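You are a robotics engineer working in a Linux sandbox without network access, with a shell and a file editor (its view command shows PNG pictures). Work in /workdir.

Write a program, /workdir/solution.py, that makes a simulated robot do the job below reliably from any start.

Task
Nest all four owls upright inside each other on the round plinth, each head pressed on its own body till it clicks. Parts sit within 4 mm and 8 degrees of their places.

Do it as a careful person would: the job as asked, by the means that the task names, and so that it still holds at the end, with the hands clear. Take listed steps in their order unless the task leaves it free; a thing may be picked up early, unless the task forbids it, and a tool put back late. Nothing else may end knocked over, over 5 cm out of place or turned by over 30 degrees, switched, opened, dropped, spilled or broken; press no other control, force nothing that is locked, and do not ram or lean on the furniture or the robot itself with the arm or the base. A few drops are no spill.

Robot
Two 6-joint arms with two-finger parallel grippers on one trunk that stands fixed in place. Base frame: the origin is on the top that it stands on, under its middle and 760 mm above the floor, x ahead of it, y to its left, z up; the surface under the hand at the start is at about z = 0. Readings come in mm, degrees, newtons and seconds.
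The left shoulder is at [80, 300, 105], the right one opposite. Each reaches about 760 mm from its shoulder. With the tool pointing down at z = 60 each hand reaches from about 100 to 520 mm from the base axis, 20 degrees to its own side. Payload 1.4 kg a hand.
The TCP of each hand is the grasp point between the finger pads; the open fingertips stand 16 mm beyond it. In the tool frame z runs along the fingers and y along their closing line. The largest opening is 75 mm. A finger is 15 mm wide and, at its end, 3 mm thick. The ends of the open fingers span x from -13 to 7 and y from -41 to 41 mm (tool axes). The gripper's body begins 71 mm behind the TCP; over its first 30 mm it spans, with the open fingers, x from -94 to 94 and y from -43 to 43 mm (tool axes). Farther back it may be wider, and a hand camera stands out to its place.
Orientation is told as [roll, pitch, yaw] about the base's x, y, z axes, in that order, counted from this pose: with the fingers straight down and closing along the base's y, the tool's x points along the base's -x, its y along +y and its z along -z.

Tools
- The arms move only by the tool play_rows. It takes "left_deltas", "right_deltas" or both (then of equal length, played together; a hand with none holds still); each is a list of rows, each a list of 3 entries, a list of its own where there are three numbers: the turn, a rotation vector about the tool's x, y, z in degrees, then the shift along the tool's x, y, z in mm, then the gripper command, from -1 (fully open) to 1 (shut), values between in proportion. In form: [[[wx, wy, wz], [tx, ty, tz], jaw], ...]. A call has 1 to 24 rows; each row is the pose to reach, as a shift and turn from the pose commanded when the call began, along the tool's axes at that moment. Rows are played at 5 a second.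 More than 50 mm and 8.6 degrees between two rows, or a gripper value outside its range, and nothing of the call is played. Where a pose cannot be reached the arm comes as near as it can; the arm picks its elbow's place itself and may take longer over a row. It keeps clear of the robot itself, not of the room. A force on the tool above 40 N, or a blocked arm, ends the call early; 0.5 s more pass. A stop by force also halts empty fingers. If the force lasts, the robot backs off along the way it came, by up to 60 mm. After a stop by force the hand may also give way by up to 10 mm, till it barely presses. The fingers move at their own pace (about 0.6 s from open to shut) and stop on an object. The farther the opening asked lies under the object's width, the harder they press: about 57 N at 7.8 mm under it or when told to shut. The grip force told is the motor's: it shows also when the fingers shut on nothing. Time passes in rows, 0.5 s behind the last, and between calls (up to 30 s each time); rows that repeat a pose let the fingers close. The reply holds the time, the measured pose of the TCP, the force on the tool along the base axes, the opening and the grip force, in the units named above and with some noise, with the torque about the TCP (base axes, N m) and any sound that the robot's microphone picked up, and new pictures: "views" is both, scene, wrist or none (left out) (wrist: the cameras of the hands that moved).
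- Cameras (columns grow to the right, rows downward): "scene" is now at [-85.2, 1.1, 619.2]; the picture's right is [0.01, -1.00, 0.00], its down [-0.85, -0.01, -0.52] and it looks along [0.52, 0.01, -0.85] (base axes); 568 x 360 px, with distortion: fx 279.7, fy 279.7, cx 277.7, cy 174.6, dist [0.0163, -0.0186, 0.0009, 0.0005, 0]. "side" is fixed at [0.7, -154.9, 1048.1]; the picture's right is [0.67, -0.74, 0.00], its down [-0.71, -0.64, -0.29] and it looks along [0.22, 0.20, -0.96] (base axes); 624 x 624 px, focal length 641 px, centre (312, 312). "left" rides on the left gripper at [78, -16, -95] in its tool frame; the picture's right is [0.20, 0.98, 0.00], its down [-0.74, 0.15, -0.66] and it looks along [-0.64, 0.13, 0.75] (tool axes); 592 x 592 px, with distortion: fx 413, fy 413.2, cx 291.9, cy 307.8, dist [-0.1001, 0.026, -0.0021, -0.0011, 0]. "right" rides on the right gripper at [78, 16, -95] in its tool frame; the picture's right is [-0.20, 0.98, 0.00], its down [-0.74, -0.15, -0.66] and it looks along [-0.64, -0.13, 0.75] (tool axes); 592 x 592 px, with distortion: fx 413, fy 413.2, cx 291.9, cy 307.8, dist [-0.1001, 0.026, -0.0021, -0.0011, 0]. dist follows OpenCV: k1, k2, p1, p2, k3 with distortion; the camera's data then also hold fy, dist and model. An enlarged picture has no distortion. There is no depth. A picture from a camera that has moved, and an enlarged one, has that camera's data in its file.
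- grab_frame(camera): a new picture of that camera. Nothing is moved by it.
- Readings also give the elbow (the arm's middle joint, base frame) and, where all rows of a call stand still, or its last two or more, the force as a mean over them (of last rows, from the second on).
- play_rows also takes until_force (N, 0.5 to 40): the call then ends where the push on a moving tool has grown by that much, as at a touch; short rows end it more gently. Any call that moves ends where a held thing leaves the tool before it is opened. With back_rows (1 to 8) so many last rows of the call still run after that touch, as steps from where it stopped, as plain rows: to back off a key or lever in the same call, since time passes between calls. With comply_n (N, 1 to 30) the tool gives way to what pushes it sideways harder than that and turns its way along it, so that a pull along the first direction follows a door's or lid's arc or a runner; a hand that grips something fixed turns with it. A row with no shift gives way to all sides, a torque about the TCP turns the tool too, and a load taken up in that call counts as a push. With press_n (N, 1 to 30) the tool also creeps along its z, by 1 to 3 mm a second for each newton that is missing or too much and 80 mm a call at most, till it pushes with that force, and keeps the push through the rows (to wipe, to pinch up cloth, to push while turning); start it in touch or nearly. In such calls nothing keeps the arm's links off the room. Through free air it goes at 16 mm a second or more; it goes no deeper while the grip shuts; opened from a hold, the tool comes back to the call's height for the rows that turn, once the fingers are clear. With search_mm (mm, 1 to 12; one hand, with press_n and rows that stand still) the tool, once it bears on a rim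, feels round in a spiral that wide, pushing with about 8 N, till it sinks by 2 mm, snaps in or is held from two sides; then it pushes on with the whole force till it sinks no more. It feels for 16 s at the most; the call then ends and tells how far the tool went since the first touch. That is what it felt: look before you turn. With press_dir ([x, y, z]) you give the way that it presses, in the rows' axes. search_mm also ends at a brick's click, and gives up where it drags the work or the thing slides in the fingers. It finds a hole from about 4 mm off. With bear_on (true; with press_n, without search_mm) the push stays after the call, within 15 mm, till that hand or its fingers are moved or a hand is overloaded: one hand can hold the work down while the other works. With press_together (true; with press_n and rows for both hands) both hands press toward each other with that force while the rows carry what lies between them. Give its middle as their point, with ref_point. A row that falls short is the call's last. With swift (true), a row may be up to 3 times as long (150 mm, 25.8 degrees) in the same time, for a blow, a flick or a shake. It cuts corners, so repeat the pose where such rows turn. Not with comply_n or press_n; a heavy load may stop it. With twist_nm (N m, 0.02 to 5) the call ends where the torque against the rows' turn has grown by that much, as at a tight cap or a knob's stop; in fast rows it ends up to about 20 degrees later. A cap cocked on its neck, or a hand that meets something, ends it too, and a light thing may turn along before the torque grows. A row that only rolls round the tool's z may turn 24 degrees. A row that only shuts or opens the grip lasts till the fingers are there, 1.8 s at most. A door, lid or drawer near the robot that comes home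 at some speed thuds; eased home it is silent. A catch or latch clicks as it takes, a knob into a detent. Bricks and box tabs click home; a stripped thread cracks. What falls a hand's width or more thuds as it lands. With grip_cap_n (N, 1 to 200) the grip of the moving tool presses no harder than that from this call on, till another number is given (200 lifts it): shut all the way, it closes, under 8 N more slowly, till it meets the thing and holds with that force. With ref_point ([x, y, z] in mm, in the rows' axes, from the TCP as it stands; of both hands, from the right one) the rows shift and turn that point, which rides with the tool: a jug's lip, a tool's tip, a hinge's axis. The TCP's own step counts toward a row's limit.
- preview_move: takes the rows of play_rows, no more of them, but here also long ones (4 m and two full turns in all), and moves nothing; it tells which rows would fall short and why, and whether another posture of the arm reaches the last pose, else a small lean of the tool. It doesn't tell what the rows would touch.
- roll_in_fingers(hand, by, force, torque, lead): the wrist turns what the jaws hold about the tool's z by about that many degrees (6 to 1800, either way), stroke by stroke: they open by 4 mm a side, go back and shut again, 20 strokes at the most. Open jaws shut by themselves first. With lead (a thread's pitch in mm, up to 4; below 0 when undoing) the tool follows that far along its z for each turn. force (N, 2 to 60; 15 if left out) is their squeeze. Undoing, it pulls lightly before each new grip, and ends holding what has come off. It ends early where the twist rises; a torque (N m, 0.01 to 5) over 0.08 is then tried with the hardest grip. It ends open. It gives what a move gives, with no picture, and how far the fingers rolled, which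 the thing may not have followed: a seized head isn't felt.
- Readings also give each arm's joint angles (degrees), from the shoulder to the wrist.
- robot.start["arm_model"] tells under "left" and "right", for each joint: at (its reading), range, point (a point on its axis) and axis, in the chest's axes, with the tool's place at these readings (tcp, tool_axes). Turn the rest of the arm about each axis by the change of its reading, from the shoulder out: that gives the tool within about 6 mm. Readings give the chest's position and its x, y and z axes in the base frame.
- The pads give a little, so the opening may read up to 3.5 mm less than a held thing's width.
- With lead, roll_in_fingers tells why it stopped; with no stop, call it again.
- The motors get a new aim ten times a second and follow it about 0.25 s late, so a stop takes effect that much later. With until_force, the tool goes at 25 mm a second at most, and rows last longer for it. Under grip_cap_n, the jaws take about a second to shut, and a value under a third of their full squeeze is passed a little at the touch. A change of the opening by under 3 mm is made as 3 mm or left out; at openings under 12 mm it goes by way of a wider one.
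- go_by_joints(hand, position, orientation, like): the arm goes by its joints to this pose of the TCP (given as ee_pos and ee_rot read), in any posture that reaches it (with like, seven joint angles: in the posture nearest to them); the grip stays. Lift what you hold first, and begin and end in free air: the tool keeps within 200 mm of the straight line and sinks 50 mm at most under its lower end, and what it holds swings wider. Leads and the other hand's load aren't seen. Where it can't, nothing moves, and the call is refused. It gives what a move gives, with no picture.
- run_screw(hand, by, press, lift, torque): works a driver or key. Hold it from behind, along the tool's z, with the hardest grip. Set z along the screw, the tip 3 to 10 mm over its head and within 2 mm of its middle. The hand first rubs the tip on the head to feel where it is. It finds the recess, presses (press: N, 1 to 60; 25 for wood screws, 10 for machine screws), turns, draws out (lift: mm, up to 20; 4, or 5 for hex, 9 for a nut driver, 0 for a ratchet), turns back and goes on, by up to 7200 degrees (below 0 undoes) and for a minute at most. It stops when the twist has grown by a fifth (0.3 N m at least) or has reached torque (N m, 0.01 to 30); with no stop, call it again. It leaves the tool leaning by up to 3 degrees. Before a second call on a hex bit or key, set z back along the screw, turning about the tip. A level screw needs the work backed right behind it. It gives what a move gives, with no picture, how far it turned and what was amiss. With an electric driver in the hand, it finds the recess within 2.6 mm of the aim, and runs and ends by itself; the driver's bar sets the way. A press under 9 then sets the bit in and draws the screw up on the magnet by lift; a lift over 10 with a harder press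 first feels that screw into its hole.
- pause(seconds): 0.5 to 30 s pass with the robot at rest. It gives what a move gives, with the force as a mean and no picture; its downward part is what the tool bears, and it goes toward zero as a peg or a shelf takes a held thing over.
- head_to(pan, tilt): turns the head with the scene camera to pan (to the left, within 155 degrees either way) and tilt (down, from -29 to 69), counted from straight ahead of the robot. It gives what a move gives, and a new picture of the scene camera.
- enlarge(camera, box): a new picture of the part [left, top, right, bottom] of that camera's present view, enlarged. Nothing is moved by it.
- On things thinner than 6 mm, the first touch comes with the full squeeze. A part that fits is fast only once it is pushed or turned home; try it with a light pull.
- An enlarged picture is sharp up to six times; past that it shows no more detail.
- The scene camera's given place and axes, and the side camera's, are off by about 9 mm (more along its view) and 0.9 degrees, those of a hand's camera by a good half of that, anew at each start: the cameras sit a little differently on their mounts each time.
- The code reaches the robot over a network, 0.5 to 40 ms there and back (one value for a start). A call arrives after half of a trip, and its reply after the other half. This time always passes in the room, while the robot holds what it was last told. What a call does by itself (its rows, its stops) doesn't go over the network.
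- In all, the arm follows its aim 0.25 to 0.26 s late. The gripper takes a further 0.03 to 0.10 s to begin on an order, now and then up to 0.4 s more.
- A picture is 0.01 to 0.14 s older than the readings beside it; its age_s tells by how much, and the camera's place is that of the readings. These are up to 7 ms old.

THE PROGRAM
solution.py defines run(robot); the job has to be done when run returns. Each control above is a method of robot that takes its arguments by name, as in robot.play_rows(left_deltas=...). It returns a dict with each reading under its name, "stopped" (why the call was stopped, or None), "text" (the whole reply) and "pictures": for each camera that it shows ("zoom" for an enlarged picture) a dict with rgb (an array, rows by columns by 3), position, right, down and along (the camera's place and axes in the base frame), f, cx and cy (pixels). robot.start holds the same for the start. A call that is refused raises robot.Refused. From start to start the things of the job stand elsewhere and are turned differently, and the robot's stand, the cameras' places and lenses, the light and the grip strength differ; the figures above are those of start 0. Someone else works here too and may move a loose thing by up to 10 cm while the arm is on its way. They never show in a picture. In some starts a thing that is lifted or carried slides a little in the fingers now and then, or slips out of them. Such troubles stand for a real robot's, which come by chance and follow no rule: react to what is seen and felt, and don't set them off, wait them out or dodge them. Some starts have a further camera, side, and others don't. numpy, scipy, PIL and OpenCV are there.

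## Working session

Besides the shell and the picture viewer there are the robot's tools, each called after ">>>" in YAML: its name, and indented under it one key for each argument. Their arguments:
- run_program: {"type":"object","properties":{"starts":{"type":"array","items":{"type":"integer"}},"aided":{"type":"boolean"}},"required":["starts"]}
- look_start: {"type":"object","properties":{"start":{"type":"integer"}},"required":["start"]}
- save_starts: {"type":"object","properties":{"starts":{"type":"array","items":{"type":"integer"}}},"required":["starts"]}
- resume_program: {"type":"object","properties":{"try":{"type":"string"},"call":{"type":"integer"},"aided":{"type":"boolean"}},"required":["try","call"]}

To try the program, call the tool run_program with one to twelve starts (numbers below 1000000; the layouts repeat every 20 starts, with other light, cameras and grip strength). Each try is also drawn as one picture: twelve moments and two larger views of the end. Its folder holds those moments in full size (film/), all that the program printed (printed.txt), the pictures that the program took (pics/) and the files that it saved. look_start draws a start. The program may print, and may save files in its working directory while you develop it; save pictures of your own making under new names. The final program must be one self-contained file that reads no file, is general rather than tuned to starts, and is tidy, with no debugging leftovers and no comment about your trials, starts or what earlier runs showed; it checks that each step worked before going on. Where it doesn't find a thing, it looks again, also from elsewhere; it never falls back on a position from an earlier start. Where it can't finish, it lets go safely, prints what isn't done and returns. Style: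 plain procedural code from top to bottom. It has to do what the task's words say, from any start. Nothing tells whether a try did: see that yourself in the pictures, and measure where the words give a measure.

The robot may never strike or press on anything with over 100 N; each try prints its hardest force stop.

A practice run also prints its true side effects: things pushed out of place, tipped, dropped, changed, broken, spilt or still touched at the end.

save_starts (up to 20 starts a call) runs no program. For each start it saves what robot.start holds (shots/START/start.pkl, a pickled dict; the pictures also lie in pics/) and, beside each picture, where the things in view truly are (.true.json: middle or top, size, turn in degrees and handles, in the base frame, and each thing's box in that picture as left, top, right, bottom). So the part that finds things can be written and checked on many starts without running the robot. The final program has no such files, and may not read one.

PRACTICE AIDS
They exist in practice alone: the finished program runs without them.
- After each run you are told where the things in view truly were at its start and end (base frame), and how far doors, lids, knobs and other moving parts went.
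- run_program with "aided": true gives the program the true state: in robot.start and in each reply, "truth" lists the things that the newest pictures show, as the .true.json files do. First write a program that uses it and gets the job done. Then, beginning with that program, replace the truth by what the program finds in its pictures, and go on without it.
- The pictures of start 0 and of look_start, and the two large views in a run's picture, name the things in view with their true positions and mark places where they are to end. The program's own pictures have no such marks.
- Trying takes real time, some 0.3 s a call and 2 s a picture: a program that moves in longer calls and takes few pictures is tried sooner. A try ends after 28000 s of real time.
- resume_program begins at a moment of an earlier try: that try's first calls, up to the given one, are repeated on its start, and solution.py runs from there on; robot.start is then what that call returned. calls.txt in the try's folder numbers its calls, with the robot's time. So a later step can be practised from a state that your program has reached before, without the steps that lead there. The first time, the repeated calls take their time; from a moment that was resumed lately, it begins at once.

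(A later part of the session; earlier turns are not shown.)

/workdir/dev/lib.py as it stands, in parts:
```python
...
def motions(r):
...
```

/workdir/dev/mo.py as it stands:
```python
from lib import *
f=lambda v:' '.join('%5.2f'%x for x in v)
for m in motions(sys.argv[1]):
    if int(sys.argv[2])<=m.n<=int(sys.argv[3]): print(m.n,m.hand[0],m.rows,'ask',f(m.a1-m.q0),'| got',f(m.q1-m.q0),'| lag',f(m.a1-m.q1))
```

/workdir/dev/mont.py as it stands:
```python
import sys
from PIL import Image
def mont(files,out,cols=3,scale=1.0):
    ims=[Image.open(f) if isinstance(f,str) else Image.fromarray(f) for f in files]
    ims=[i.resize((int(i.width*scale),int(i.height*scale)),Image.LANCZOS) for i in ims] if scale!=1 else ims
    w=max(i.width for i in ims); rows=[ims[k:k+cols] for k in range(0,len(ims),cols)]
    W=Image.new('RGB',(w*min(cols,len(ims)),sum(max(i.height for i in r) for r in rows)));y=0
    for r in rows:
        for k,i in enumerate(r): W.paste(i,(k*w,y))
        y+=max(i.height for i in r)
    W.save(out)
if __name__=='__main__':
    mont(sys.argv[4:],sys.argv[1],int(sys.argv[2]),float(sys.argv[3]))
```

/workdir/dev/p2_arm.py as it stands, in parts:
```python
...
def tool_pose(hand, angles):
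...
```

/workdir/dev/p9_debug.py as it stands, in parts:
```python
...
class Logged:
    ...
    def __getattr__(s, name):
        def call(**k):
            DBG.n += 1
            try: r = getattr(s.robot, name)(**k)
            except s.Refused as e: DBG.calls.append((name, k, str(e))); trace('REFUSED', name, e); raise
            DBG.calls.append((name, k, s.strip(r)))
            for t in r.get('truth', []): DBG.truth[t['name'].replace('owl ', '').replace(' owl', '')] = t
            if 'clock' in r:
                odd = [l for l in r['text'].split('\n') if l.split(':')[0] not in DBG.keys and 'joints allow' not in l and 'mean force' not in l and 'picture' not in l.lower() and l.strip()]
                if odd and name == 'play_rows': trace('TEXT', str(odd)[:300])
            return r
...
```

>>> run_program:
  starts: [3,10,8,12,1,2]
  aided: true

```text
start 3: the program ran to its end; ended at 409 s after 509 calls; force stops 0; side effects: none; picture: runs/016_start3/film.png
truly, at the start (base frame, mm): large owl body middle [318.0, -263.0, 32.0], turned -21.0 degrees; medium owl body middle [221.0, -150.0, 28.0], turned -111.0 degrees; small owl body middle [325.0, -187.0, 24.0], turned 84.0 degrees; baby owl middle [130.0, -215.0, 12.0], turned -70.0 degrees; large owl head middle [187.0, 240.0, 35.0], turned -90.0 degrees; medium owl head middle [187.0, 87.0, 30.0], turned -90.0 degrees; small owl head middle [201.0, 176.0, 25.0], turned -99.0 degrees; milk jug middle [395.0, 355.0, 50.0], turned -170.0 degrees; leaflet middle [554.0, -252.0, 133.0], turned -93.0 degrees; teapot lid middle [549.0, 233.0, 129.0], turned 110.0 degrees; teapot middle [550.0, 230.0, 59.0], turned 110.0 degrees; owl body board middle [256.0, -225.0, 4.0], turned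 -84.0 degrees; kettle middle [457.0, 503.0, 114.0], turned 165.0 degrees; kettle base middle [487.0, 495.0, 12.0], turned 165.0 degrees; owl head board middle [187.0, 165.0, 4.0], turned -90.0 degrees; sugar bowl lid middle [480.0, 30.0, 76.0], turned 90.0 degrees
truly, at the end (base frame, mm): large owl body middle [249.0, -40.0, 37.0], turned 43.0 degrees; medium owl body middle [249.0, -40.0, 37.0], turned -73.0 degrees; small owl body middle [249.0, -41.0, 37.0], turned 136.0 degrees; baby owl middle [249.0, -41.0, 47.0], turned 32.0 degrees; large owl head middle [249.0, -40.0, 84.0], turned 173.0 degrees; medium owl head middle [249.0, -40.0, 75.0], turned -89.0 degrees; small owl head middle [249.0, -41.0, 66.0], turned -102.0 degrees; owl body board middle [256.0, -225.0, 4.0], turned -84.0 degrees; milk jug middle [395.0, 355.0, 50.0], turned -170.0 degrees; owl head board middle [187.0, 165.0, 4.0], turned -90.0 degrees; kettle lid middle [484.0, 496.0, 215.0], turned to -0.0 degrees (shut 0.0, open 82.0); water jug middle [240.0, 570.0, 105.0], turned 110.0 degrees; teapot lid middle [549.0, 233.0, 129.0], turned 110.0 degrees; kettle middle [457.0, 503.0, 114.0], turned 165.0 degrees; leaflet middle [554.0, -252.0, 133.0], turned -93.0 degrees; poetry book middle [300.0, -560.0, 33.0], turned 85.0 degrees
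truly, parts that move: kettle lid turns from 0 (shut) to 82 (open) degrees: -0 at the start, -0 to -0 on the way, -0 at the end
All four owls are nested, and each head has clicked.

start 10: the program ran to its end; ended at 730 s after 829 calls; force stops 1, the hardest at 45 N; side effects: none; picture: runs/016_start10/film.png
truly, at the start (base frame, mm): large owl body middle [337.0, -407.0, 30.0], turned -45.0 degrees; medium owl body middle [181.0, -318.0, 28.0], turned -164.0 degrees; small owl body middle [311.0, -241.0, 18.0], turned -163.0 degrees; baby owl middle [196.0, -405.0, 30.0], turned -139.0 degrees; large owl head middle [192.0, 131.0, 35.0], turned -110.0 degrees; medium owl head middle [183.0, -34.0, 30.0], turned -83.0 degrees; small owl head middle [164.0, 21.0, 25.0], turned -72.0 degrees; milk jug middle [395.0, 255.0, 50.0], turned -170.0 degrees; poetry book middle [300.0, -660.0, 33.0], turned 85.0 degrees; travel book middle [300.0, -660.0, 12.0], turned 98.0 degrees; teapot lid middle [549.0, 133.0, 129.0], turned 110.0 degrees; kettle middle [457.0, 403.0, 114.0], turned 165.0 degrees; teapot middle [550.0, 130.0, 59.0], turned 110.0 degrees; kettle lid middle [484.0, 396.0, 215.0], turned to -0.0 degrees (shut 0.0, open 82.0); kettle base middle [487.0, 395.0, 12.0], turned 165.0 degrees; water jug middle [240.0, 470.0, 105.0], turned 110.0 degrees
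truly, at the end (base frame, mm): large owl body middle [248.0, -140.0, 37.0], turned 15.0 degrees; large owl head middle [248.0, -140.0, 85.0], turned -139.0 degrees; water jug middle [240.0, 470.0, 105.0], turned 110.0 degrees; kettle lid middle [484.0, 396.0, 215.0], turned to -0.0 degrees (shut 0.0, open 82.0); owl body board middle [250.0, -367.0, 4.0], turned -88.0 degrees; milk jug middle [395.0, 255.0, 50.0], turned -170.0 degrees; kettle middle [457.0, 403.0, 114.0], turned 165.0 degrees; owl plinth middle [249.0, -140.0, 9.0], turned -90.0 degrees; leaflet middle [568.0, -354.0, 133.0], turned -87.0 degrees; kettle base middle [487.0, 395.0, 12.0], turned 165.0 degrees; owl head board middle [173.0, 44.0, 4.0], turned -83.0 degrees; teapot lid middle [549.0, 133.0, 129.0], turned 110.0 degrees; sugar bowl lid middle [480.0, -70.0, 76.0], turned 90.0 degrees; sugar bowl middle [480.0, -70.0, 33.0], turned 90.0 degrees; teapot middle [550.0, 130.0, 59.0], turned 110.0 degrees; poetry book middle [300.0, -660.0, 33.0], turned 85.0 degrees
truly, parts that move: kettle lid turns from 0 (shut) to 82 (open) degrees: -0 at the start, -0 to -0 on the way, -0 at the end
small body: the large body is not where it was
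while clearing the hands: the right arm stopped: stopped in row 1 (right hand): the force on the tool passed its limit at 45 N (the readings are from after the stop); the commanded pose is now the measured one
large head: the large body is not where it was
large head: the large body is not where it was
large head: the large head is not where it was
large head: the large body is not where it was
large head: the large head is not where it was
Not done: large head

start 8: the program crashed; ended at 120 s after 143 calls; force stops 0; side effects: none; picture: runs/016_start8/film.png
truly, at the start (base frame, mm): large owl body middle [333.0, -385.0, 30.0], turned -33.0 degrees; medium owl body middle [155.0, -230.0, 26.0], turned -68.0 degrees; small owl body middle [278.0, -257.0, 24.0], turned 41.0 degrees; baby owl middle [207.0, -377.0, 30.0], turned -42.0 degrees; large owl head middle [211.0, 192.0, 35.0], turned -113.0 degrees; medium owl head middle [187.0, 37.0, 30.0], turned -90.0 degrees; small owl head middle [167.0, 118.0, 25.0], turned 82.0 degrees; milk jug middle [395.0, 305.0, 50.0], turned -170.0 degrees; leaflet middle [530.0, -318.0, 133.0], turned -90.0 degrees; kettle middle [457.0, 453.0, 114.0], turned 165.0 degrees; owl body board middle [250.0, -285.0, 4.0], turned -90.0 degrees; teapot lid middle [549.0, 183.0, 129.0], turned 110.0 degrees; kettle lid middle [484.0, 446.0, 215.0], turned to -0.0 degrees (shut 0.0, open 82.0); kettle base middle [487.0, 445.0, 12.0], turned 165.0 degrees; teapot middle [550.0, 180.0, 59.0], turned 110.0 degrees; water jug middle [240.0, 520.0, 105.0], turned 110.0 degrees
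truly, at the end (base frame, mm): large owl body middle [250.0, -90.0, 37.0], turned 42.0 degrees; medium owl body middle [462.0, 123.0, 20.0], turned -91.0 degrees; small owl body middle [278.0, -257.0, 24.0], turned 41.0 degrees; baby owl middle [207.0, -377.0, 30.0], turned -42.0 degrees; large owl head middle [211.0, 192.0, 35.0], turned -113.0 degrees; medium owl head middle [187.0, 37.0, 30.0], turned -90.0 degrees; small owl head middle [167.0, 118.0, 25.0], turned 82.0 degrees; owl head board middle [187.0, 115.0, 4.0], turned -90.0 degrees; owl body board middle [250.0, -285.0, 4.0], turned -90.0 degrees; owl plinth middle [250.0, -90.0, 9.0], turned -90.0 degrees; leaflet middle [530.0, -318.0, 133.0], turned -90.0 degrees; milk jug middle [395.0, 305.0, 50.0], turned -170.0 degrees; sugar bowl lid middle [480.0, -20.0, 76.0], turned 90.0 degrees; teapot lid middle [549.0, 183.0, 129.0], turned 110.0 degrees; sugar bowl middle [480.0, -20.0, 33.0], turned 90.0 degrees; teapot middle [550.0, 180.0, 59.0], turned 110.0 degrees
truly, parts that move: kettle lid turns from 0 (shut) to 82 (open) degrees: -0 at the start, -0 to -0 on the way, -0 at the end
ecent call last):
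  File "<frozen runpy>", line 203, in _run_module_as_main
  File "<frozen runpy>", line 88, in _run_code
  File "solution.py", line 1483, in run
    try: real_run(Logged(robot))
         ~~~~~~~~^^^^^^^^^^^^^^^
  File "solution.py", line 1424, in run
    if not nest_part(cell, part):
           ~~~~~~~~~^^^^^^^^^^^^
  File "solution.py", line 1395, in nest_part
    thing = thing or (None if put else find_loose(cell, part))
                                       ~~~~~~~~~~^^^^^^^^^^^^
  File "solution.py", line 1352, in find_loose
    thing = survey(cell, part, hand)
  File "solution.py", line 778, in survey
    rough = max((locate(tile, posed(other, point, UP), 22) for other in loose), key=lambda seen: seen.match)
  File "solution.py", line 778, in <genexpr>
    rough = max((locate(tile, posed(other, point, UP), 22) for other in loose), key=lambda seen: seen.match)
                 ~~~~~~^^^^^^^^^^^^^^^^^^^^^^^^^^^^^^^^^^^
  File "solution.py", line 401, in locate
    rough = sorted((fit(view, guess, (8, 5, 5, 3, 2)) for guess in starts), key=lambda seen: -seen.match)
  File "solution.py", line 401, in <genexpr>
    rough = sorted((fit(view, guess, (8, 5, 5, 3, 2)) for guess in starts), key=lambda seen: -seen.match)
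                    ~~~^^^^^^^^^^^^^^^^^^^^^^^^^^^^^^
  File "solution.py", line 347, in fit
    misses, clear = seek_edges(view, thing.part.colour, points, normals, kinds, reach, scale)
                    ~~~~~~~~~~^^^^^^^^^^^^^^^^^^^^^^^^^^^^^^^^^^^^^^^^^^^^^^^^^^^^^^^^^^^^^^^
  File "solution.py", line 302, in seek_edges
    colours = sum(sample(view.rgb, grid + shift * sideways) for shift in (-3, -1.5, 0, 1.5, 3)) / 5
              ~~~^^^^^^^^^^^^^^^^^^^^^^^^^^^^^^^^^^^^^^^^^^^^^^^^^^^^^^^^^^^^^^^^^^^^^^^^^^^^^^
  File "solution.py", line 302, in <genexpr>
    colours = sum(sample(view.rgb, grid + shift * sideways) for shift in (-3, -1.5, 0, 1.5, 3)) / 5
                  ~~~~~~^^^^^^^^^^^^^^^^^^^^^^^^^^^^^^^^^^^
  File "solution.py", line 207, in sample
    return cv2.remap(image, pixels[..., 0], pixels[..., 1], cv2.INTER_LINEAR, borderMode=cv2.BORDER_REPLICATE)
           ~~~~~~~~~^^^^^^^^^^^^^^^^^^^^^^^^^^^^^^^^^^^^^^^^^^^^^^^^^^^^^^^^^^^^^^^^^^^^^^^^^^^^^^^^^^^^^^^^^^
cv2.error: OpenCV(4.12.0) /io/opencv/modules/imgproc/src/imgwarp.cpp:1703: error: (-215:Assertion failed) !_map1.empty() in function 'remap'

start 12: the program ran to its end; ended at 63 s after 75 calls; force stops 0; side effects: none; picture: runs/016_start12/film.png
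truly, at the start (base frame, mm): large owl body middle [226.0, -429.0, 32.0], turned 106.0 degrees; medium owl body middle [189.0, -302.0, 28.0], turned -106.0 degrees; small owl body middle [279.0, -304.0, 24.0], turned 3.0 degrees; baby owl middle [208.0, -205.0, 12.0], turned 0.0 degrees; large owl head middle [218.0, 168.0, 32.0], turned -132.0 degrees; medium owl head middle [192.0, -46.0, 30.0], turned 21.0 degrees; small owl head middle [153.0, 49.0, 25.0], turned 116.0 degrees; milk jug middle [395.0, 255.0, 50.0], turned -170.0 degrees; leaflet middle [578.0, -351.0, 133.0], turned -94.0 degrees; owl body board middle [257.0, -336.0, 4.0], turned -83.0 degrees; teapot lid middle [549.0, 133.0, 129.0], turned 110.0 degrees; kettle middle [457.0, 403.0, 114.0], turned 165.0 degrees; teapot middle [550.0, 130.0, 59.0], turned 110.0 degrees; kettle lid middle [484.0, 396.0, 215.0], turned to -0.0 degrees (shut 0.0, open 82.0); kettle base middle [487.0, 395.0, 12.0], turned 165.0 degrees; owl plinth middle [250.0, -140.0, 9.0], turned -90.0 degrees
truly, at the end (base frame, mm): large owl body middle [251.0, -140.0, 37.0], turned -163.0 degrees; medium owl body middle [189.0, -302.0, 28.0], turned -106.0 degrees; small owl body middle [279.0, -304.0, 24.0], turned 3.0 degrees; baby owl middle [208.0, -205.0, 12.0], turned 0.0 degrees; large owl head middle [218.0, 168.0, 32.0], turned -132.0 degrees; medium owl head middle [192.0, -46.0, 30.0], turned 21.0 degrees; small owl head middle [153.0, 49.0, 25.0], turned 116.0 degrees; water jug middle [240.0, 470.0, 105.0], turned 110.0 degrees; owl body board middle [257.0, -336.0, 4.0], turned -83.0 degrees; kettle lid middle [484.0, 396.0, 215.0], turned to -0.0 degrees (shut 0.0, open 82.0); milk jug middle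 [395.0, 255.0, 50.0], turned -170.0 degrees; owl plinth middle [250.0, -140.0, 9.0], turned -90.0 degrees; kettle middle [457.0, 403.0, 114.0], turned 165.0 degrees; owl head board middle [187.0, 65.0, 4.0], turned -90.0 degrees; leaflet middle [578.0, -351.0, 133.0], turned -94.0 degrees; kettle base middle [487.0, 395.0, 12.0], turned 165.0 degrees
truly, parts that move: kettle lid turns from 0 (shut) to 82 (open) degrees: -0 at the start, -0 to -0 on the way, -0 at the end
medium body: no grip reaches the medium body
medium body: no grip reaches the medium body
medium body: no grip reaches the medium body
medium body: no grip reaches the medium body
medium body: no grip reaches the medium body
Not done: medium body, small body, baby, small head, medium head, large head

start 1: the program ran to its end; ended at 341 s after 427 calls; force stops 0; side effects: none; picture: runs/016_start1/film.png
truly, at the start (base frame, mm): large owl body middle [385.0, -252.0, 30.0], turned 170.0 degrees; medium owl body middle [299.0, -147.0, 28.0], turned -16.0 degrees; small owl body middle [240.0, -259.0, 24.0], turned -30.0 degrees; baby owl middle [240.0, -321.0, 30.0], turned 90.0 degrees; large owl head middle [236.0, 245.0, 35.0], turned -122.0 degrees; medium owl head middle [189.0, 86.0, 27.0], turned 87.0 degrees; small owl head middle [235.0, 150.0, 25.0], turned -87.0 degrees; milk jug middle [445.0, 355.0, 50.0], turned -170.0 degrees; owl body board middle [300.0, -235.0, 4.0], turned -90.0 degrees; leaflet middle [586.0, -270.0, 133.0], turned -89.0 degrees; teapot lid middle [599.0, 233.0, 129.0], turned 110.0 degrees; teapot middle [600.0, 230.0, 59.0], turned 110.0 degrees; owl head board middle [235.0, 156.0, 4.0], turned -87.0 degrees; kettle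 middle [507.0, 503.0, 114.0], turned 165.0 degrees; kettle lid middle [534.0, 496.0, 215.0], turned to -0.0 degrees (shut 0.0, open 82.0); kettle base middle [537.0, 495.0, 12.0], turned 165.0 degrees
truly, at the end (base frame, mm): large owl body middle [301.0, -41.0, 37.0], turned -148.0 degrees; medium owl body middle [301.0, -41.0, 37.0], turned -9.0 degrees; small owl body middle [301.0, -41.0, 37.0], turned 11.0 degrees; baby owl middle [300.0, -41.0, 47.0], turned 164.0 degrees; large owl head middle [301.0, -41.0, 84.0], turned 165.0 degrees; medium owl head middle [301.0, -41.0, 75.0], turned 116.0 degrees; small owl head middle [301.0, -41.0, 66.0], turned -114.0 degrees; owl body board middle [300.0, -235.0, 4.0], turned -90.0 degrees; owl head board middle [235.0, 156.0, 4.0], turned -87.0 degrees; milk jug middle [445.0, 355.0, 50.0], turned -170.0 degrees; water jug middle [290.0, 570.0, 105.0], turned 110.0 degrees; kettle lid middle [534.0, 496.0, 215.0], turned to -0.0 degrees (shut 0.0, open 82.0); poetry book middle [350.0, -560.0, 33.0], turned 85.0 degrees; owl plinth middle [300.0, -40.0, 9.0], turned -90.0 degrees; travel book middle [350.0, -560.0, 12.0], turned 98.0 degrees; leaflet middle [586.0, -270.0, 133.0], turned -89.0 degrees
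truly, parts that move: kettle lid turns from 0 (shut) to 82 (open) degrees: -0 at the start, -0 to -0 on the way, -0 at the end
small body: the small body is not where it was
All four owls are nested, and each head has clicked.

start 2: the program ran to its end; ended at 531 s after 637 calls; force stops 1, the hardest at 40 N; side effects: none; picture: runs/016_start2/film.png
truly, at the start (base frame, mm): large owl body middle [288.0, -382.0, 32.0], turned 159.0 degrees; medium owl body middle [222.0, -306.0, 28.0], turned 91.0 degrees; small owl body middle [324.0, -242.0, 24.0], turned 10.0 degrees; baby owl middle [209.0, -359.0, 30.0], turned -97.0 degrees; large owl head middle [155.0, 238.0, 31.0], turned 142.0 degrees; medium owl head middle [205.0, 18.0, 30.0], turned 144.0 degrees; small owl head middle [169.0, 142.0, 25.0], turned 12.0 degrees; milk jug middle [395.0, 305.0, 50.0], turned -170.0 degrees; leaflet middle [544.0, -309.0, 133.0], turned -89.0 degrees; kettle middle [457.0, 453.0, 114.0], turned 165.0 degrees; owl body board middle [259.0, -314.0, 4.0], turned -97.0 degrees; teapot lid middle [549.0, 183.0, 129.0], turned 110.0 degrees; kettle lid middle [484.0, 446.0, 215.0], turned to -0.0 degrees (shut 0.0, open 82.0); kettle base middle [487.0, 445.0, 12.0], turned 165.0 degrees; teapot middle [550.0, 180.0, 59.0], turned 110.0 degrees; water jug middle [240.0, 520.0, 105.0], turned 110.0 degrees
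truly, at the end (base frame, mm): large owl body middle [249.0, -84.0, 40.0], turned -135.0 degrees; medium owl body middle [249.0, -84.0, 40.0], turned 98.0 degrees; small owl body middle [250.0, -85.0, 40.0], turned 50.0 degrees; baby owl middle [250.0, -87.0, 50.0], turned 2.0 degrees; large owl head middle [170.0, 254.0, 28.0], turned -53.0 degrees; medium owl head middle [250.0, -91.0, 78.0], turned 150.0 degrees; small owl head middle [251.0, -90.0, 68.0], turned -5.0 degrees; owl body board middle [259.0, -314.0, 4.0], turned -97.0 degrees; water jug middle [240.0, 520.0, 105.0], turned 110.0 degrees; milk jug middle [395.0, 305.0, 50.0], turned -170.0 degrees; kettle lid middle [484.0, 446.0, 215.0], turned to -0.0 degrees (shut 0.0, open 82.0); kettle middle [457.0, 453.0, 114.0], turned 165.0 degrees; owl head board middle [187.0, 116.0, 4.0], turned -90.0 degrees; owl plinth middle [250.0, -90.0, 9.0], turned -90.0 degrees; leaflet middle [544.0, -309.0, 133.0], turned -89.0 degrees; teapot lid middle [549.0, 183.0, 129.0], turned 110.0 degrees
truly, parts that move: kettle lid turns from 0 (shut) to 82 (open) degrees: -0 at the start, -0 to -0 on the way, -0 at the end
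large head: the large body is not where it was
large head: the large body is not where it was
large head: the fingers did not close on the large head
large head: the large body is not where it was
large head: the plinth is not where it was
while clearing the hands: the right arm stopped: stopped in row 1 (right hand): the force on the tool passed its limit at 40 N (the readings are from after the stop); the commanded pose is now the measured one
while clearing the hands: it found no way there; nothing moved
Not done: large head
```

```bash
cd /workdir/runs && grep -A45 '===== medium body' 016_start8/trace.txt | cut -c1-230
```

```text
50 ===== medium body 44.40
58    spot far 1.01 paper 0 medium body [197.9 45.9 15.9] [-0.03 0.00 -1.00] m 0.82
58    rival 0.83 [-0.01 -0.01 1.00]
59    spot far 1.02 paper 0 medium body [162.2 -220.5 18.8] [-0.76 0.02 0.65] m 0.88
59    rival 0.55 [0.06 0.46 0.89]
59   thing medium body [158.0 -216.0 30.0] tilt 49 m 0.88 true [155.0, -230.0, 26.0] 50
59   thing plinth [254.0 -81.0 9.0] tilt 0 m 0.00 true [250.0, -90.0, 9.0] 0
60 preview left hand would fall short: row 2, 3, 4 (row 2: the arm would meet the other arm; short by 31.0 mm and 0.0 degrees; no c
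61 preview left hand would fall short: row 1, 2, 3, 4 (row 1: the arm would meet the other arm; short by 13.0 mm and 3.0 degrees; n
62 preview left hand would fall short: row 3, 4 (row 3: the arm would meet the robot's body; short by 37.0 mm and 0.0 degrees; no c
63 preview left hand would fall short: row 1, 2, 3, 4 (row 1: the arm would meet the other arm; short by 34.0 mm and 8.0 degrees; n
64 preview left hand would fall short: row 3, 4 (row 3: the arm would meet the robot's body; short by 22.0 mm and 0.0 degrees; no c
65 grip left cost 9.4 lean 54 q [87.0 26.0 107.0 -1.0 98.0 -57.0] stopover None
67    again medium body [170.0 -223.3 25.2] [-0.78 -0.00 0.62] m 0.93
68 preview left hand would fall short: row 3, 4 (row 3: the arm would meet the robot's body; short by 16.0 mm and 0.0 degrees; no c
69 preview left hand would fall short: row 2, 3, 4 (row 2: the arm would meet the other arm; short by 45.0 mm and 3.0 degrees; no c
70 preview left hand would fall short: row 2, 3, 4 (row 2: the arm would meet the other arm; short by 30.0 mm and 0.0 degrees; no c
71 preview left hand would fall short: row 1, 2, 3, 4 (row 1: the arm would meet the other arm; short by 4.0 mm and 7.0 degrees; no
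72 preview left hand would fall short: row 1, 2, 3, 4 (row 1: the arm would meet the other arm; short by 5.0 mm and 12.0 degrees; n
73 preview left hand would fall short: row 3, 4 (row 3: the arm would meet the robot's body; short by 36.0 mm and 0.0 degrees; no c
74 preview left hand would fall short: row 3, 4 (row 3: the arm would meet the robot's body; short by 12.0 mm and 0.0 degrees; no c
75 preview left hand would fall short: row 3 (row 3: the arm would meet the other arm; short by 5.0 mm and 0.0 degrees; another pos
76 preview left hand would fall short: row 2, 3, 4 (row 2: the arm would meet the other arm; short by 42.0 mm and 0.0 degrees; no c
77 preview left hand would fall short: row 3, 4 (row 3: the arm would meet the other arm; short by 33.0 mm and 0.0 degrees; no clea
78 preview left hand would fall short: row 1, 2, 3, 4 (row 1: the arm would meet the other arm; short by 8.0 mm and 13.0 degrees; n
79 preview left hand would fall short: row 2, 3, 4 (row 2: the arm would meet the other arm; short by 24.0 mm and 1.0 degrees; no c
80 preview left hand would fall short: row 1, 2, 3, 4 (row 1: the arm would meet the other arm; short by 8.0 mm and 25.0 degrees; a
81 preview left hand would fall short: row 1, 2, 3, 4 (row 1: the arm would meet the other arm; short by 5.0 mm and 16.0 degrees; n
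82 preview left hand would fall short: row 1, 2, 3, 4 (row 1: the arm would meet the other arm; short by 18.0 mm and 53.0 degrees; 
83 preview left hand would fall short: row 1, 2, 3, 4 (row 1: the arm would meet the other arm; short by 21.0 mm and 81.0 degrees; 
84 preview left hand would fall short: row 3, 4 (row 3: the arm would meet the other arm; short by 10.0 mm and 0.0 degrees; no clea
85 preview left hand would fall short: row 1, 2, 3, 4 (row 1: the arm would meet the other arm; short by 7.0 mm and 6.0 degrees; an
86 grip left cost 34.2 lean 90 q [69.0 41.0 76.0 41.0 47.0 -92.0] stopover [360.0 240.0 23.5] [-0.32 0.95 0.00]
88    again medium body [162.8 -224.0 24.0] [-0.76 0.01 0.65] m 0.90
91    follow medium body [160.6 -225.9 24.0] [-0.77 0.01 0.64] m 0.78
95    follow medium body [161.5 -227.1 24.9] [-0.77 0.02 0.64] m 0.71
96 pinch miss [-0.1 0.7 -1.4]
99    follow medium body [156.2 -208.7 105.4] [-0.77 -0.01 0.63] m 0.93
99 held [3.5 -0.0 12.4] [-1.00 0.01 0.01] open 46.30
116    spot far 1.01 paper 0 medium body [202.7 38.1 15.9] [-0.03 -0.00 -1.00] m 0.82
116    rival 0.84 [-0.01 -0.01 1.00]
117    spot far 1.03 paper 0 medium body [480.5 121.7 5.1] [-0.06 -0.03 -1.00] m 0.68
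117    rival 0.78 [0.11 0.03 0.99]
124    spot far 1.04 paper 0 medium body [203.2 33.7 9.4] [0.83 0.01 -0.56] m 0.81
124    rival 0.84 [-0.76 -0.01 0.65]
125    spot far 1.03 paper 0 medium body [480.0 117.0 5.7] [-0.05 -0.04 -1.00] m 0.74
```

```bash
cd /workdir/runs && grep -A9 '===== medium body' 016_start12/trace.txt | cut -c1-230; grep -A75 '===== large head' 016_start2/trace.txt | cut -c1-170
```

```text
47 ===== medium body 40.10
55    spot far 0.98 paper 0 medium body [183.2 -23.9 32.3] [-0.03 0.02 -1.00] m 0.97
55    rival 0.85 [-0.00 -0.01 1.00]
55   thing medium body [189.0 -25.0 21.0] tilt 178 m 0.89 true [189.0, -302.0, 28.0] 0
55   thing plinth [246.0 -120.0 9.0] tilt 0 m 0.00 true [250.0, -140.0, 9.0] 0
55 TROUBLE no grip reaches the medium body
60    spot far 0.98 paper 0 medium body [183.2 -23.9 32.4] [-0.03 0.02 -1.00] m 0.97
60    rival 0.85 [-0.01 -0.01 1.00]
60   thing medium body [189.0 -25.0 21.0] tilt 178 m 0.89 true [189.0, -302.0, 28.0] 0
60   thing plinth [246.0 -120.0 9.0] tilt 0 m 0.00 true [250.0, -140.0, 9.0] 0
357 ===== large head 277.20
366    spot far 1.00 paper 0 large head [159.1 239.6 36.2] [-0.09 0.12 0.99] m 0.78
366   thing large head [160.0 240.0 35.0] tilt 9 m 0.78 true [155.0, 238.0, 31.0] 10
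366   thing plinth [246.0 -91.0 9.0] tilt 0 m 0.00 true [250.0, -90.0, 9.0] 0
367 preview right hand would fall short: row 1, 2, 3, 4 (row 1: the arm would meet the other arm; short by 4.0 mm and 1.0 degrees; a
368 preview right hand would fall short: row 1, 2, 3, 4 (row 1: the arm would meet the other arm; short by 17.0 mm and 2.0 degrees; 
369 grip right cost 3.5 lean 44 q [80.0 39.0 77.0 27.0 87.0 -12.0] stopover None
371    again large head [158.7 234.9 32.0] [-0.07 0.20 0.98] m 0.93
372 preview right hand would fall short: row 3, 4 (row 3: the arm would meet the other arm; short by 29.0 mm and 0.0 degrees; no cle
373 preview right hand would fall short: row 2, 3, 4 (row 2: the arm would meet the other arm; short by 46.0 mm and 7.0 degrees; no 
374 preview right hand would fall short: row 3, 4 (row 3: the arm would meet the other arm; short by 29.0 mm and 0.0 degrees; no cle
375 grip right cost 6.0 lean 54 q [79.0 34.0 89.0 15.0 85.0 -12.0] stopover None
377    again large head [162.5 235.8 33.7] [-0.10 0.15 0.98] m 0.91
380    follow large head [162.0 235.2 33.2] [-0.08 0.13 0.99] m 1.00
387    follow large head [162.0 235.2 32.5] [-0.09 0.13 0.99] m 1.00
394 pinch miss [0.6 -0.2 -1.3]
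397    follow large head [160.0 233.5 115.3] [-0.08 0.16 0.98] m 0.90
397 held [-2.8 0.0 9.3] [-0.81 -0.01 -0.59] open 56.20
400    lost base large body [250.6 -93.6 34.3] [-0.01 -0.04 1.00] m 0.35
401 TEXT ["right hand out of reach, approached as far as the arm can: row 2 (row 2: the arm would meet the robot's body; short by 4.0 mm and 0.0 degrees)"]
402    nest foot 134.7 off [-51.8 -54.7] tilt 3.3 m 0.93 0.81 base [250.9 -90.7 25.1] [0.03 0.04]
404    lost base large body [250.1 -88.8 25.6] [-0.05 0.07 1.00] m 0.01
404 TROUBLE the large body is not where it was
426    spot far 1.00 paper 0 large head [165.1 240.0 36.4] [-0.10 0.12 0.99] m 0.79
426   thing large head [166.0 240.0 35.0] tilt 9 m 0.79 true [157.0, 239.0, 31.0] 10
426   thing plinth [251.0 -92.0 9.0] tilt 0 m 0.00 true [250.0, -90.0, 9.0] 0
427 preview right hand would fall short: row 1, 2, 3, 4 (row 1: the arm would meet the other arm; short by 4.0 mm and 1.0 degrees; n
428 preview right hand would fall short: row 3, 4 (row 3: the arm would meet the other arm; short by 12.0 mm and 0.0 degrees; no cle
429 grip right cost 6.0 lean 54 q [78.0 32.0 93.0 8.0 84.0 -13.0] stopover None
431    again large head [161.8 238.2 32.3] [-0.10 0.04 0.99] m 0.89
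434    follow large head [162.2 237.7 33.5] [-0.08 0.13 0.99] m 1.00
440    follow large head [163.9 236.4 32.5] [-0.08 0.14 0.99] m 1.00
450 pinch miss [0.3 -0.5 -2.5]
453    follow large head [160.6 235.6 118.0] [-0.08 0.16 0.98] m 0.80
453 held [-6.2 0.0 6.5] [-0.81 -0.01 -0.59] open 56.20
456    nest foot 132.9 off [-24.8 -18.8] tilt 2.0 m 0.94 0.79 base [254.3 -92.0 29.9] [0.02 0.01]
458    lost base large body [254.2 -92.1 29.9] [0.07 0.06 1.00] m 0.13
458 TROUBLE the large body is not where it was
481    spot far 1.00 paper 0 large head [165.6 236.2 35.9] [-0.10 0.13 0.99] m 0.74
486   thing large head [166.0 236.0 35.0] tilt 9 m 0.74 true [155.0, 235.0, 32.0] 10
486   thing plinth [254.0 -92.0 9.0] tilt 0 m 0.00 true [250.0, -90.0, 9.0] 0
487 preview right hand would fall short: row 1, 2, 3, 4 (row 1: the arm would meet the other arm; short by 13.0 mm and 2.0 degrees; 
488 preview right hand would fall short: row 2, 3, 4 (row 2: the arm would meet the other arm; short by 42.0 mm and 2.0 degrees; no 
489 preview right hand would fall short: row 3, 4 (row 3: the arm would meet the other arm; short by 7.0 mm and 0.0 degrees; no clea
490 grip right cost 6.0 lean 54 q [78.0 32.0 94.0 8.0 84.0 -13.0] stopover None
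492    again large head [159.0 233.0 31.4] [-0.17 -0.17 0.97] m 0.95
493 preview right hand would fall short: row 2, 3, 4 (row 2: the arm would meet the other arm; short by 44.0 mm and 2.0 degrees; no 
494 preview right hand would fall short: row 1, 2, 3, 4 (row 1: the arm would meet the other arm; short by 2.0 mm and 4.0 degrees; n
495 preview right hand would fall short: row 2, 3, 4 (row 2: the arm would meet the other arm; short by 9.0 mm and 0.0 degrees; no c
496 preview right hand would fall short: row 3, 4 (row 3: the arm would meet the other arm; short by 24.0 mm and 0.0 degrees; no cle
497 preview right hand would fall short: row 1, 2, 3, 4 (row 1: the arm would meet the other arm; short by 2.0 mm and 23.0 degrees; 
498 grip right cost 6.3 lean 44 q [73.0 37.0 84.0 24.0 58.0 -57.0] stopover None
500    again large head [157.3 234.2 33.3] [0.05 -0.04 1.00] m 0.79
503    follow large head [159.0 232.5 36.7] [-0.08 0.10 0.99] m 0.94
504 TEXT ['right hand out of reach, approached as far as the arm can: row 2 (row 2: the arm would meet the other arm; short by 4.0 mm and 7.0 degrees)']
506    follow large head [156.5 232.4 36.5] [-0.07 0.11 0.99] m 0.88
516 pinch miss [-9.3 -4.2 -34.8]
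517 TROUBLE the fingers did not close on the large head
528    spot far 1.00 paper 0 large head [157.0 234.0 35.7] [-0.10 0.13 0.99] m 0.78
528   thing large head [157.0 234.0 35.0] tilt 9 m 0.78 true [155.0, 235.0, 32.0] 10
528   thing plinth [245.0 -94.0 9.0] tilt 0 m 0.00 true [250.0, -90.0, 9.0] 0
529 preview right hand would fall short: row 1, 2, 3, 4 (row 1: the arm would meet the other arm; short by 10.0 mm and 2.0 degrees; 
530 preview right hand would fall short: row 1, 2, 3, 4 (row 1: the arm would meet the other arm; short by 9.0 mm and 1.0 degrees; n
531 preview right hand would fall short: row 3, 4 (row 3: the arm would meet the other arm; short by 13.0 mm and 0.0 degrees; no cle
532 grip right cost 6.0 lean 54 q [79.0 31.0 95.0 7.0 85.0 -12.0] stopover None
534    again large head [157.9 234.7 31.7] [-0.13 0.06 0.99] m 0.87
537    follow large head [159.1 233.3 32.8] [-0.11 0.13 0.99] m 0.97
542    follow large head [161.4 232.3 32.5] [-0.10 0.13 0.99] m 1.00
552 pinch miss [0.5 -0.7 -2.4]
555    follow large head [157.6 231.1 120.2] [-0.09 0.15 0.98] m 0.87
555 held [-2.9 -0.0 8.8] [-0.80 -0.02 -0.59] open 56.00
558    lost base large body [251.7 -92.5 33.6] [-0.02 -0.03 1.00] m 0.48
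560    nest foot 133.7 off [-52.2 -52.6] tilt 3.1 m 0.93 0.78 base [251.3 -90.1 25.8] [0.03 0.03]
562    lost base large body [250.4 -89.8 24.5] [0.04 0.02 1.00] m 0.00
562 TROUBLE the large body is not where it was
584    spot far 1.00 paper 0 large head [161.4 234.7 35.9] [-0.10 0.13 0.99] m 0.81
```

```bash
cd /workdir/runs && python - <<'E'
import sys; sys.path.insert(0,'/workdir/dev')
from mont import mont
import glob
mont(['016_start2/v%03d.jpg'%n for n in (400,402,404,456,458,562)],'/tmp/w/m.png',3,0.62)
E
grep -A32 '===== small body' 016_start10/trace.txt | cut -c1-170
```

```text
123 ===== small body 100.90
131    spot far 1.00 paper 0 small body [303.0 -241.2 20.8] [-0.09 0.97 0.21] m 0.84
131    rival 0.56 [-0.48 -0.37 0.79]
131   thing small body [302.0 -241.0 22.0] tilt 78 m 0.84 true [311.0, -241.0, 18.0] 80
131   thing plinth [243.0 -142.0 9.0] tilt 0 m 0.00 true [250.0, -140.0, 9.0] 0
132 grip right cost 12.0 lean 62 q [31.0 19.0 110.0 70.0 99.0 -67.0] stopover None
134    again small body [303.8 -243.5 15.5] [-0.07 0.98 0.19] m 0.91
137    follow small body [306.0 -245.0 16.5] [-0.05 0.98 0.20] m 0.95
142    follow small body [308.0 -244.1 16.2] [-0.06 0.98 0.20] m 0.98
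152 pinch miss [0.3 -0.4 -3.6]
155    follow small body [322.4 -240.8 104.7] [-0.13 0.95 0.28] m 0.90
155 held [5.7 -0.6 19.5] [-0.88 0.05 -0.47] open 34.60
157 TEXT ["right hand out of reach, approached as far as the arm can: row 12 (row 12: the arm would meet the robot's body; short by 3.0 mm and 3.0 degrees)"]
158    nest foot 104.1 off [-11.6 -60.8] tilt 30.9 m 0.82 0.87 base [245.6 -142.4 28.4] [0.05 0.01]
159 TEXT ["right hand out of reach, approached as far as the arm can: row 1 (row 1: the arm would meet the robot's body; short by 10.0 mm and 2.0 degrees)"]
160    nest foot 103.2 off [-9.9 -57.6] tilt 29.4 m 0.85 0.80 base [246.2 -143.8 29.2] [0.05 0.01]
160 steer to 64 by [9.5 57.6 -39.2] miss [9.5 57.6 -39.2]
161    nest foot 103.3 off [-9.8 -57.6] tilt 29.5 m 0.84 0.81 base [246.1 -144.0 29.1] [0.05 0.01]
161 steer to 64 by [9.5 57.6 -39.3] miss [9.5 57.6 -39.3]
162    nest foot 103.3 off [-9.8 -57.5] tilt 29.4 m 0.86 0.80 base [246.1 -143.9 29.1] [0.05 0.01]
162 steer to 64 by [9.5 57.5 -39.3] miss [9.5 57.5 -39.3]
163    nest foot 103.3 off [-9.8 -57.5] tilt 29.4 m 0.82 0.81 base [246.1 -144.0 29.1] [0.05 0.01]
163 steer to 64 by [9.5 57.5 -39.3] miss [9.5 57.5 -39.3]
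164    nest foot 103.3 off [-9.8 -57.5] tilt 29.4 m 0.85 0.80 base [246.1 -144.0 29.1] [0.05 0.01]
166    nest foot 175.9 off [-18.0 -79.1] tilt 56.4 m 0.84 0.65 base [242.5 -147.4 29.6] [0.12 0.04]
168    nest foot 103.8 off [1.5 -54.7] tilt 34.3 m 0.83 0.84 base [246.3 -144.0 30.3] [0.05 0.00]
170    nest foot 95.7 off [-6.4 -66.0] tilt 32.7 m 0.85 0.86 base [245.3 -143.0 29.6] [0.05 0.01]
171 steer to 64 by [6.1 66.0 -31.7] miss [18.3 83.7 -22.4]
172    nest foot 81.8 off [-17.8 -79.7] tilt 67.9 m 0.84 0.55 base [244.5 -146.5 33.7] [0.06 0.00]
172 steer to 64 by [17.5 79.7 -17.8] miss [17.5 79.7 -17.8]
173    nest foot 81.8 off [-17.9 -79.3] tilt 68.0 m 0.84 0.57 base [244.7 -146.9 33.8] [0.06 0.00]
173 steer to 64 by [17.6 79.3 -17.8] miss [17.6 79.3 -17.8]
174    nest foot 81.9 off [-17.9 -79.3] tilt 68.0 m 0.86 0.56 base [244.7 -146.9 33.8] [0.06 0.00]
```

View /tmp/w/m.png

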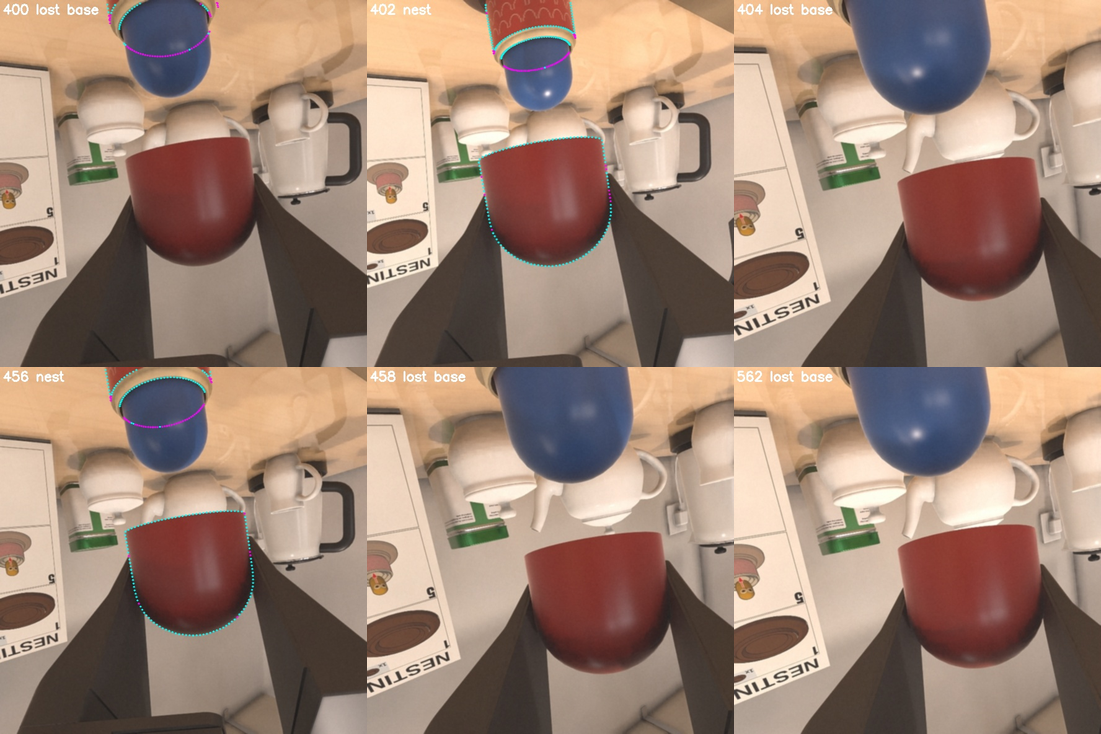

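```bash
cd /workdir/runs && grep -A44 '===== large head' 016_start10/trace.txt | cut -c1-150 | tail -36; python /workdir/dev/mo.py 016_start8 100 112 | cut -c1-200
```

```text
497 TEXT ['stops so far: 1, the hardest at 45 N']
498    follow large head [194.8 138.3 32.0] [0.03 -0.04 1.00] m 0.92
499 TEXT ['stops so far: 1, the hardest at 45 N']
500 TEXT ['stops so far: 1, the hardest at 45 N']
501 TEXT ['stops so far: 1, the hardest at 45 N']
502 TEXT ['stops so far: 1, the hardest at 45 N']
503    follow large head [195.0 137.6 32.3] [0.04 -0.03 1.00] m 0.92
504 TEXT ['stops so far: 1, the hardest at 45 N']
505 TEXT ['stops so far: 1, the hardest at 45 N']
506 TEXT ['stops so far: 1, the hardest at 45 N']
506 pinch miss [0.2 0.5 1.2]
507 TEXT ['stops so far: 1, the hardest at 45 N']
508 TEXT ['stops so far: 1, the hardest at 45 N']
509    follow large head [194.3 138.0 123.8] [0.04 -0.02 1.00] m 0.88
509 held [-0.2 0.4 4.1] [-0.27 0.02 -0.96] open 56.40
510 TEXT ['stops so far: 1, the hardest at 45 N']
511 TEXT ['stops so far: 1, the hardest at 45 N']
512    nest foot 120.1 off [-12.3 21.6] tilt 2.2 m 0.83 0.79 base [250.4 -130.5 41.4] [0.01 -0.02]
513 TEXT ['stops so far: 1, the hardest at 45 N']
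514    nest foot 119.1 off [-4.4 -0.8] tilt 7.0 m 0.88 0.93 base [254.2 -130.7 40.9] [0.01 -0.01]
515 TEXT ['stops so far: 1, the hardest at 45 N']
516 TEXT ['stops so far: 1, the hardest at 45 N']
517 TEXT ['stops so far: 1, the hardest at 45 N']
518 TEXT ['stops so far: 1, the hardest at 45 N']
519 TEXT ['stops so far: 1, the hardest at 45 N']
520 TEXT ['stops so far: 1, the hardest at 45 N']
521 TEXT ['stops so far: 1, the hardest at 45 N']
522 TEXT ['stops so far: 1, the hardest at 45 N']
522 steer to 93 by [4.4 0.8 -26.1] miss [-0.49 -0.06 0.96]
523    nest foot 92.5 off [1.9 -0.3] tilt 4.9 m 0.81 0.91 base [253.0 -130.2 40.5] [0.01 -0.02]
524 TEXT ['stops so far: 1, the hardest at 45 N']
525 TEXT ['stops so far: 1, the hardest at 45 N']
526 TEXT ['stops so far: 1, the hardest at 45 N']
526 steer to 93 by [-1.9 0.3 0.5] miss [-0.11 -0.24 0.82]
527    nest foot 92.3 off [-0.30 0.14] tilt 4.4 m 0.81 0.92 base [253.3 -130.1 40.4] [0.02 -0.02]
528 TEXT ['stops so far: 1, the hardest at 45 N']
100 l 24 ask -47.68 -16.66 16.14 18.37 27.40 136.29 | got -47.40 -16.00 15.87 18.07 27.29 136.04 | lag -0.27 -0.66  0.27  0.30  0.10  0.25
101 l 11 ask -22.17 -7.99  8.11  8.59 12.64 62.60 | got -21.99 -7.30  7.79  8.52 12.49 62.08 | lag -0.18 -0.69  0.32  0.07  0.15  0.51
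102 l 3 ask -0.18  8.74  0.77 -0.48  0.15  0.51 | got -0.10  6.48  0.14  0.32 -0.92  0.13 | lag -0.08  2.26  0.63 -0.79  1.06  0.39
103 l 3 ask  0.34  2.10  7.84 -7.87  0.96  0.79 | got  0.28 -2.75  5.00 -5.48 -1.90  0.25 | lag  0.06  4.85  2.84 -2.39  2.86  0.54
104 l 1 ask  0.06  5.86  2.84 -2.39  2.86  0.54 | got  0.35  0.62 -0.39  0.44 -0.21 -0.04 | lag -0.29  5.24  3.23 -2.83  3.07  0.58
105 l 2 ask -0.10  0.28  0.22 -0.14  0.11  0.14 | got  0.15 -0.24  0.08  0.12 -0.37  0.29 | lag -0.25  0.51  0.14 -0.26  0.48 -0.15
106 l 1 ask -0.25  0.51  0.14 -0.26  0.48 -0.15 | got  0.02 -0.05 -0.07  0.91 -0.47 -0.03 | lag -0.27  0.56  0.22 -1.17  0.95 -0.12
107 l 2 ask -0.22  0.43 -5.01  4.62  0.04 -0.22 | got  0.07  0.12 -4.54  4.65  0.04 -0.04 | lag -0.29  0.31 -0.47 -0.04  0.00 -0.18
108 l 3 ask -0.35 -4.43 -1.79  1.13  0.01 -0.24 | got -0.13 -3.96 -1.32  0.68  0.04 -0.03 | lag -0.22 -0.47 -0.47  0.45 -0.03 -0.20
109 l 2 ask -0.22 -7.38 -0.47  0.45 -0.03 -0.20 | got -0.01 -6.64 -0.75  0.53  0.07  0.08 | lag -0.21 -0.75  0.28 -0.08 -0.10 -0.28
110 l 16 ask -0.51 -44.74 15.65 -15.23  7.95 -107.14 | got  0.00 -44.82 15.35 -14.85  8.21 -106.29 | lag -0.51  0.08  0.30 -0.38 -0.26 -0.86
```

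```bash
cd /workdir/runs && sed -i "s/and 'mean force' not in l/and 'mean force' not in l and 'stops so far' not in l/" ../dev/p9_debug.py; grep -v 'stops so far' 016_start10/trace.txt | awk '$1>527 && $1<640' | cut -c1-150 | head -40; cat > /tmp/w/lag.py <<'E'
import sys; sys.path.insert(0,'/workdir/dev')
from lib import *
L=[]
for r in ('014_start0','014_start5','016_start1','016_start3'):
    for m in motions(r):
        if m.a1 is None: continue
        p=tool_pose(m.hand,m.a1)[0]-np.array(m.rep[m.hand+'_ee_pos'])
        L.append((np.abs(m.a1-m.q1).max(),np.linalg.norm(p),m.rows,p[2],r,m.n,np.abs(m.a1-m.q1)))
big=[l for l in L if l[2]>1]
print(len(L),len(big)); 
for l in sorted(big,key=lambda l:-l[0])[:12]: print('%.1f %.1f rows %d dz %.1f'%l[:4],*l[4:])
print(np.percentile([l[1] for l in big],[50,90,99,100]))
E
python /tmp/w/lag.py
```

```text
528 steer to 70 by [0.3 -0.1 -22.3] miss [0.31 -0.31 0.99]
529    nest foot 69.1 off [-0.20 0.84] tilt 1.6 m 0.71 0.93 base [253.3 -130.8 40.3] [0.02 -0.02]
538 steer to 70 by [0.20 -0.85 0.94] miss [0.08 -0.45 0.94]
539    nest foot 68.5 off [0.92 0.53] tilt 1.8 m 0.70 0.94 base [252.4 -131.0 40.8] [0.02 -0.02]
549 steer to 70 by [-0.9 -0.5 1.5] miss [-0.26 -0.40 -0.14]
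550    nest foot 70.5 off [0.39 0.45] tilt 1.9 m 0.73 0.84 base [252.2 -131.0 40.5] [0.02 -0.02]
553 steer to 64 by [-0.4 -0.4 -6.5] miss [0.2 0.3 -1.5]
554    nest foot 65.0 off [0.28 -0.19] tilt 1.4 m 0.72 0.95 base [251.9 -131.2 40.9] [0.02 -0.02]
555 steer to 60 by [-0.3 0.2 -5.0] miss [-0.3 0.0 1.4]
556    nest foot 58.9 off [0.39 -0.09] tilt 2.1 m 0.74 0.98 base [252.1 -131.2 40.7] [0.02 -0.02]
564    lost base large body [252.2 -133.0 44.6] [0.28 -0.11 0.95] m 0.38
564 TROUBLE the large body is not where it was
572    spot far 1.04 paper 0 large head [290.5 -144.4 21.4] [-0.34 0.51 0.79] m 0.63
578    spot far 1.01 paper 0 large head [279.5 -155.0 36.2] [-0.62 0.11 0.78] m 0.62
585    spot far 1.03 paper 0 large head [292.8 -139.5 23.4] [-0.60 -0.03 0.80] m 0.61
594    spot far 1.01 paper 0 large head [268.3 -154.1 28.3] [-0.37 0.14 0.92] m 0.68
607    spot far 1.10 paper 0 large head [222.9 -251.0 13.6] [0.02 0.48 0.88] m 0.42
625    spot far 1.04 paper 0 large head [256.0 -159.7 29.2] [0.00 0.33 0.94] m 0.48
1343 547
33.0 55.3 rows 2 dz -22.2 016_start1 169 [ 0.11 21.24 25.21 33.    5.09 20.51]
33.0 51.3 rows 3 dz -19.1 016_start1 159 [ 0.39 20.96 25.09 32.99  3.8  20.27]
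32.3 45.0 rows 6 dz -14.4 016_start1 167 [ 5.01 20.12 23.61 32.29 10.44 18.73]
31.0 66.0 rows 6 dz -18.2 016_start1 171 [ 4.49 17.95 16.54 31.03 15.67  8.99]
31.0 37.3 rows 9 dz -36.7 016_start1 165 [ 9.88 30.99 25.76 26.83 12.33  8.17]
30.0 53.0 rows 2 dz -19.8 016_start1 180 [ 5.25 19.6  23.72 30.03  0.14 20.  ]
28.9 58.7 rows 5 dz -16.5 016_start1 182 [ 1.65 17.54 18.21 28.89 12.99 10.89]
26.3 34.5 rows 10 dz -4.5 016_start1 178 [ 5.92 24.41 22.22 26.3  11.07 17.36]
25.6 50.4 rows 3 dz -6.5 016_start1 183 [ 3.05 18.05 14.6  25.63 14.55  5.17]
23.3 37.9 rows 16 dz -15.4 016_start1 157 [ 7.87 22.25 17.55 15.1   4.07 23.25]
22.4 53.8 rows 3 dz -1.5 016_start1 184 [ 2.12 16.75  9.38 22.4  13.74  1.82]
21.0 25.5 rows 10 dz -21.3 016_start1 176 [ 5.19 21.03 12.37 20.76 10.2   0.88]
[ 3.49  6.56 54.59 65.99]
```

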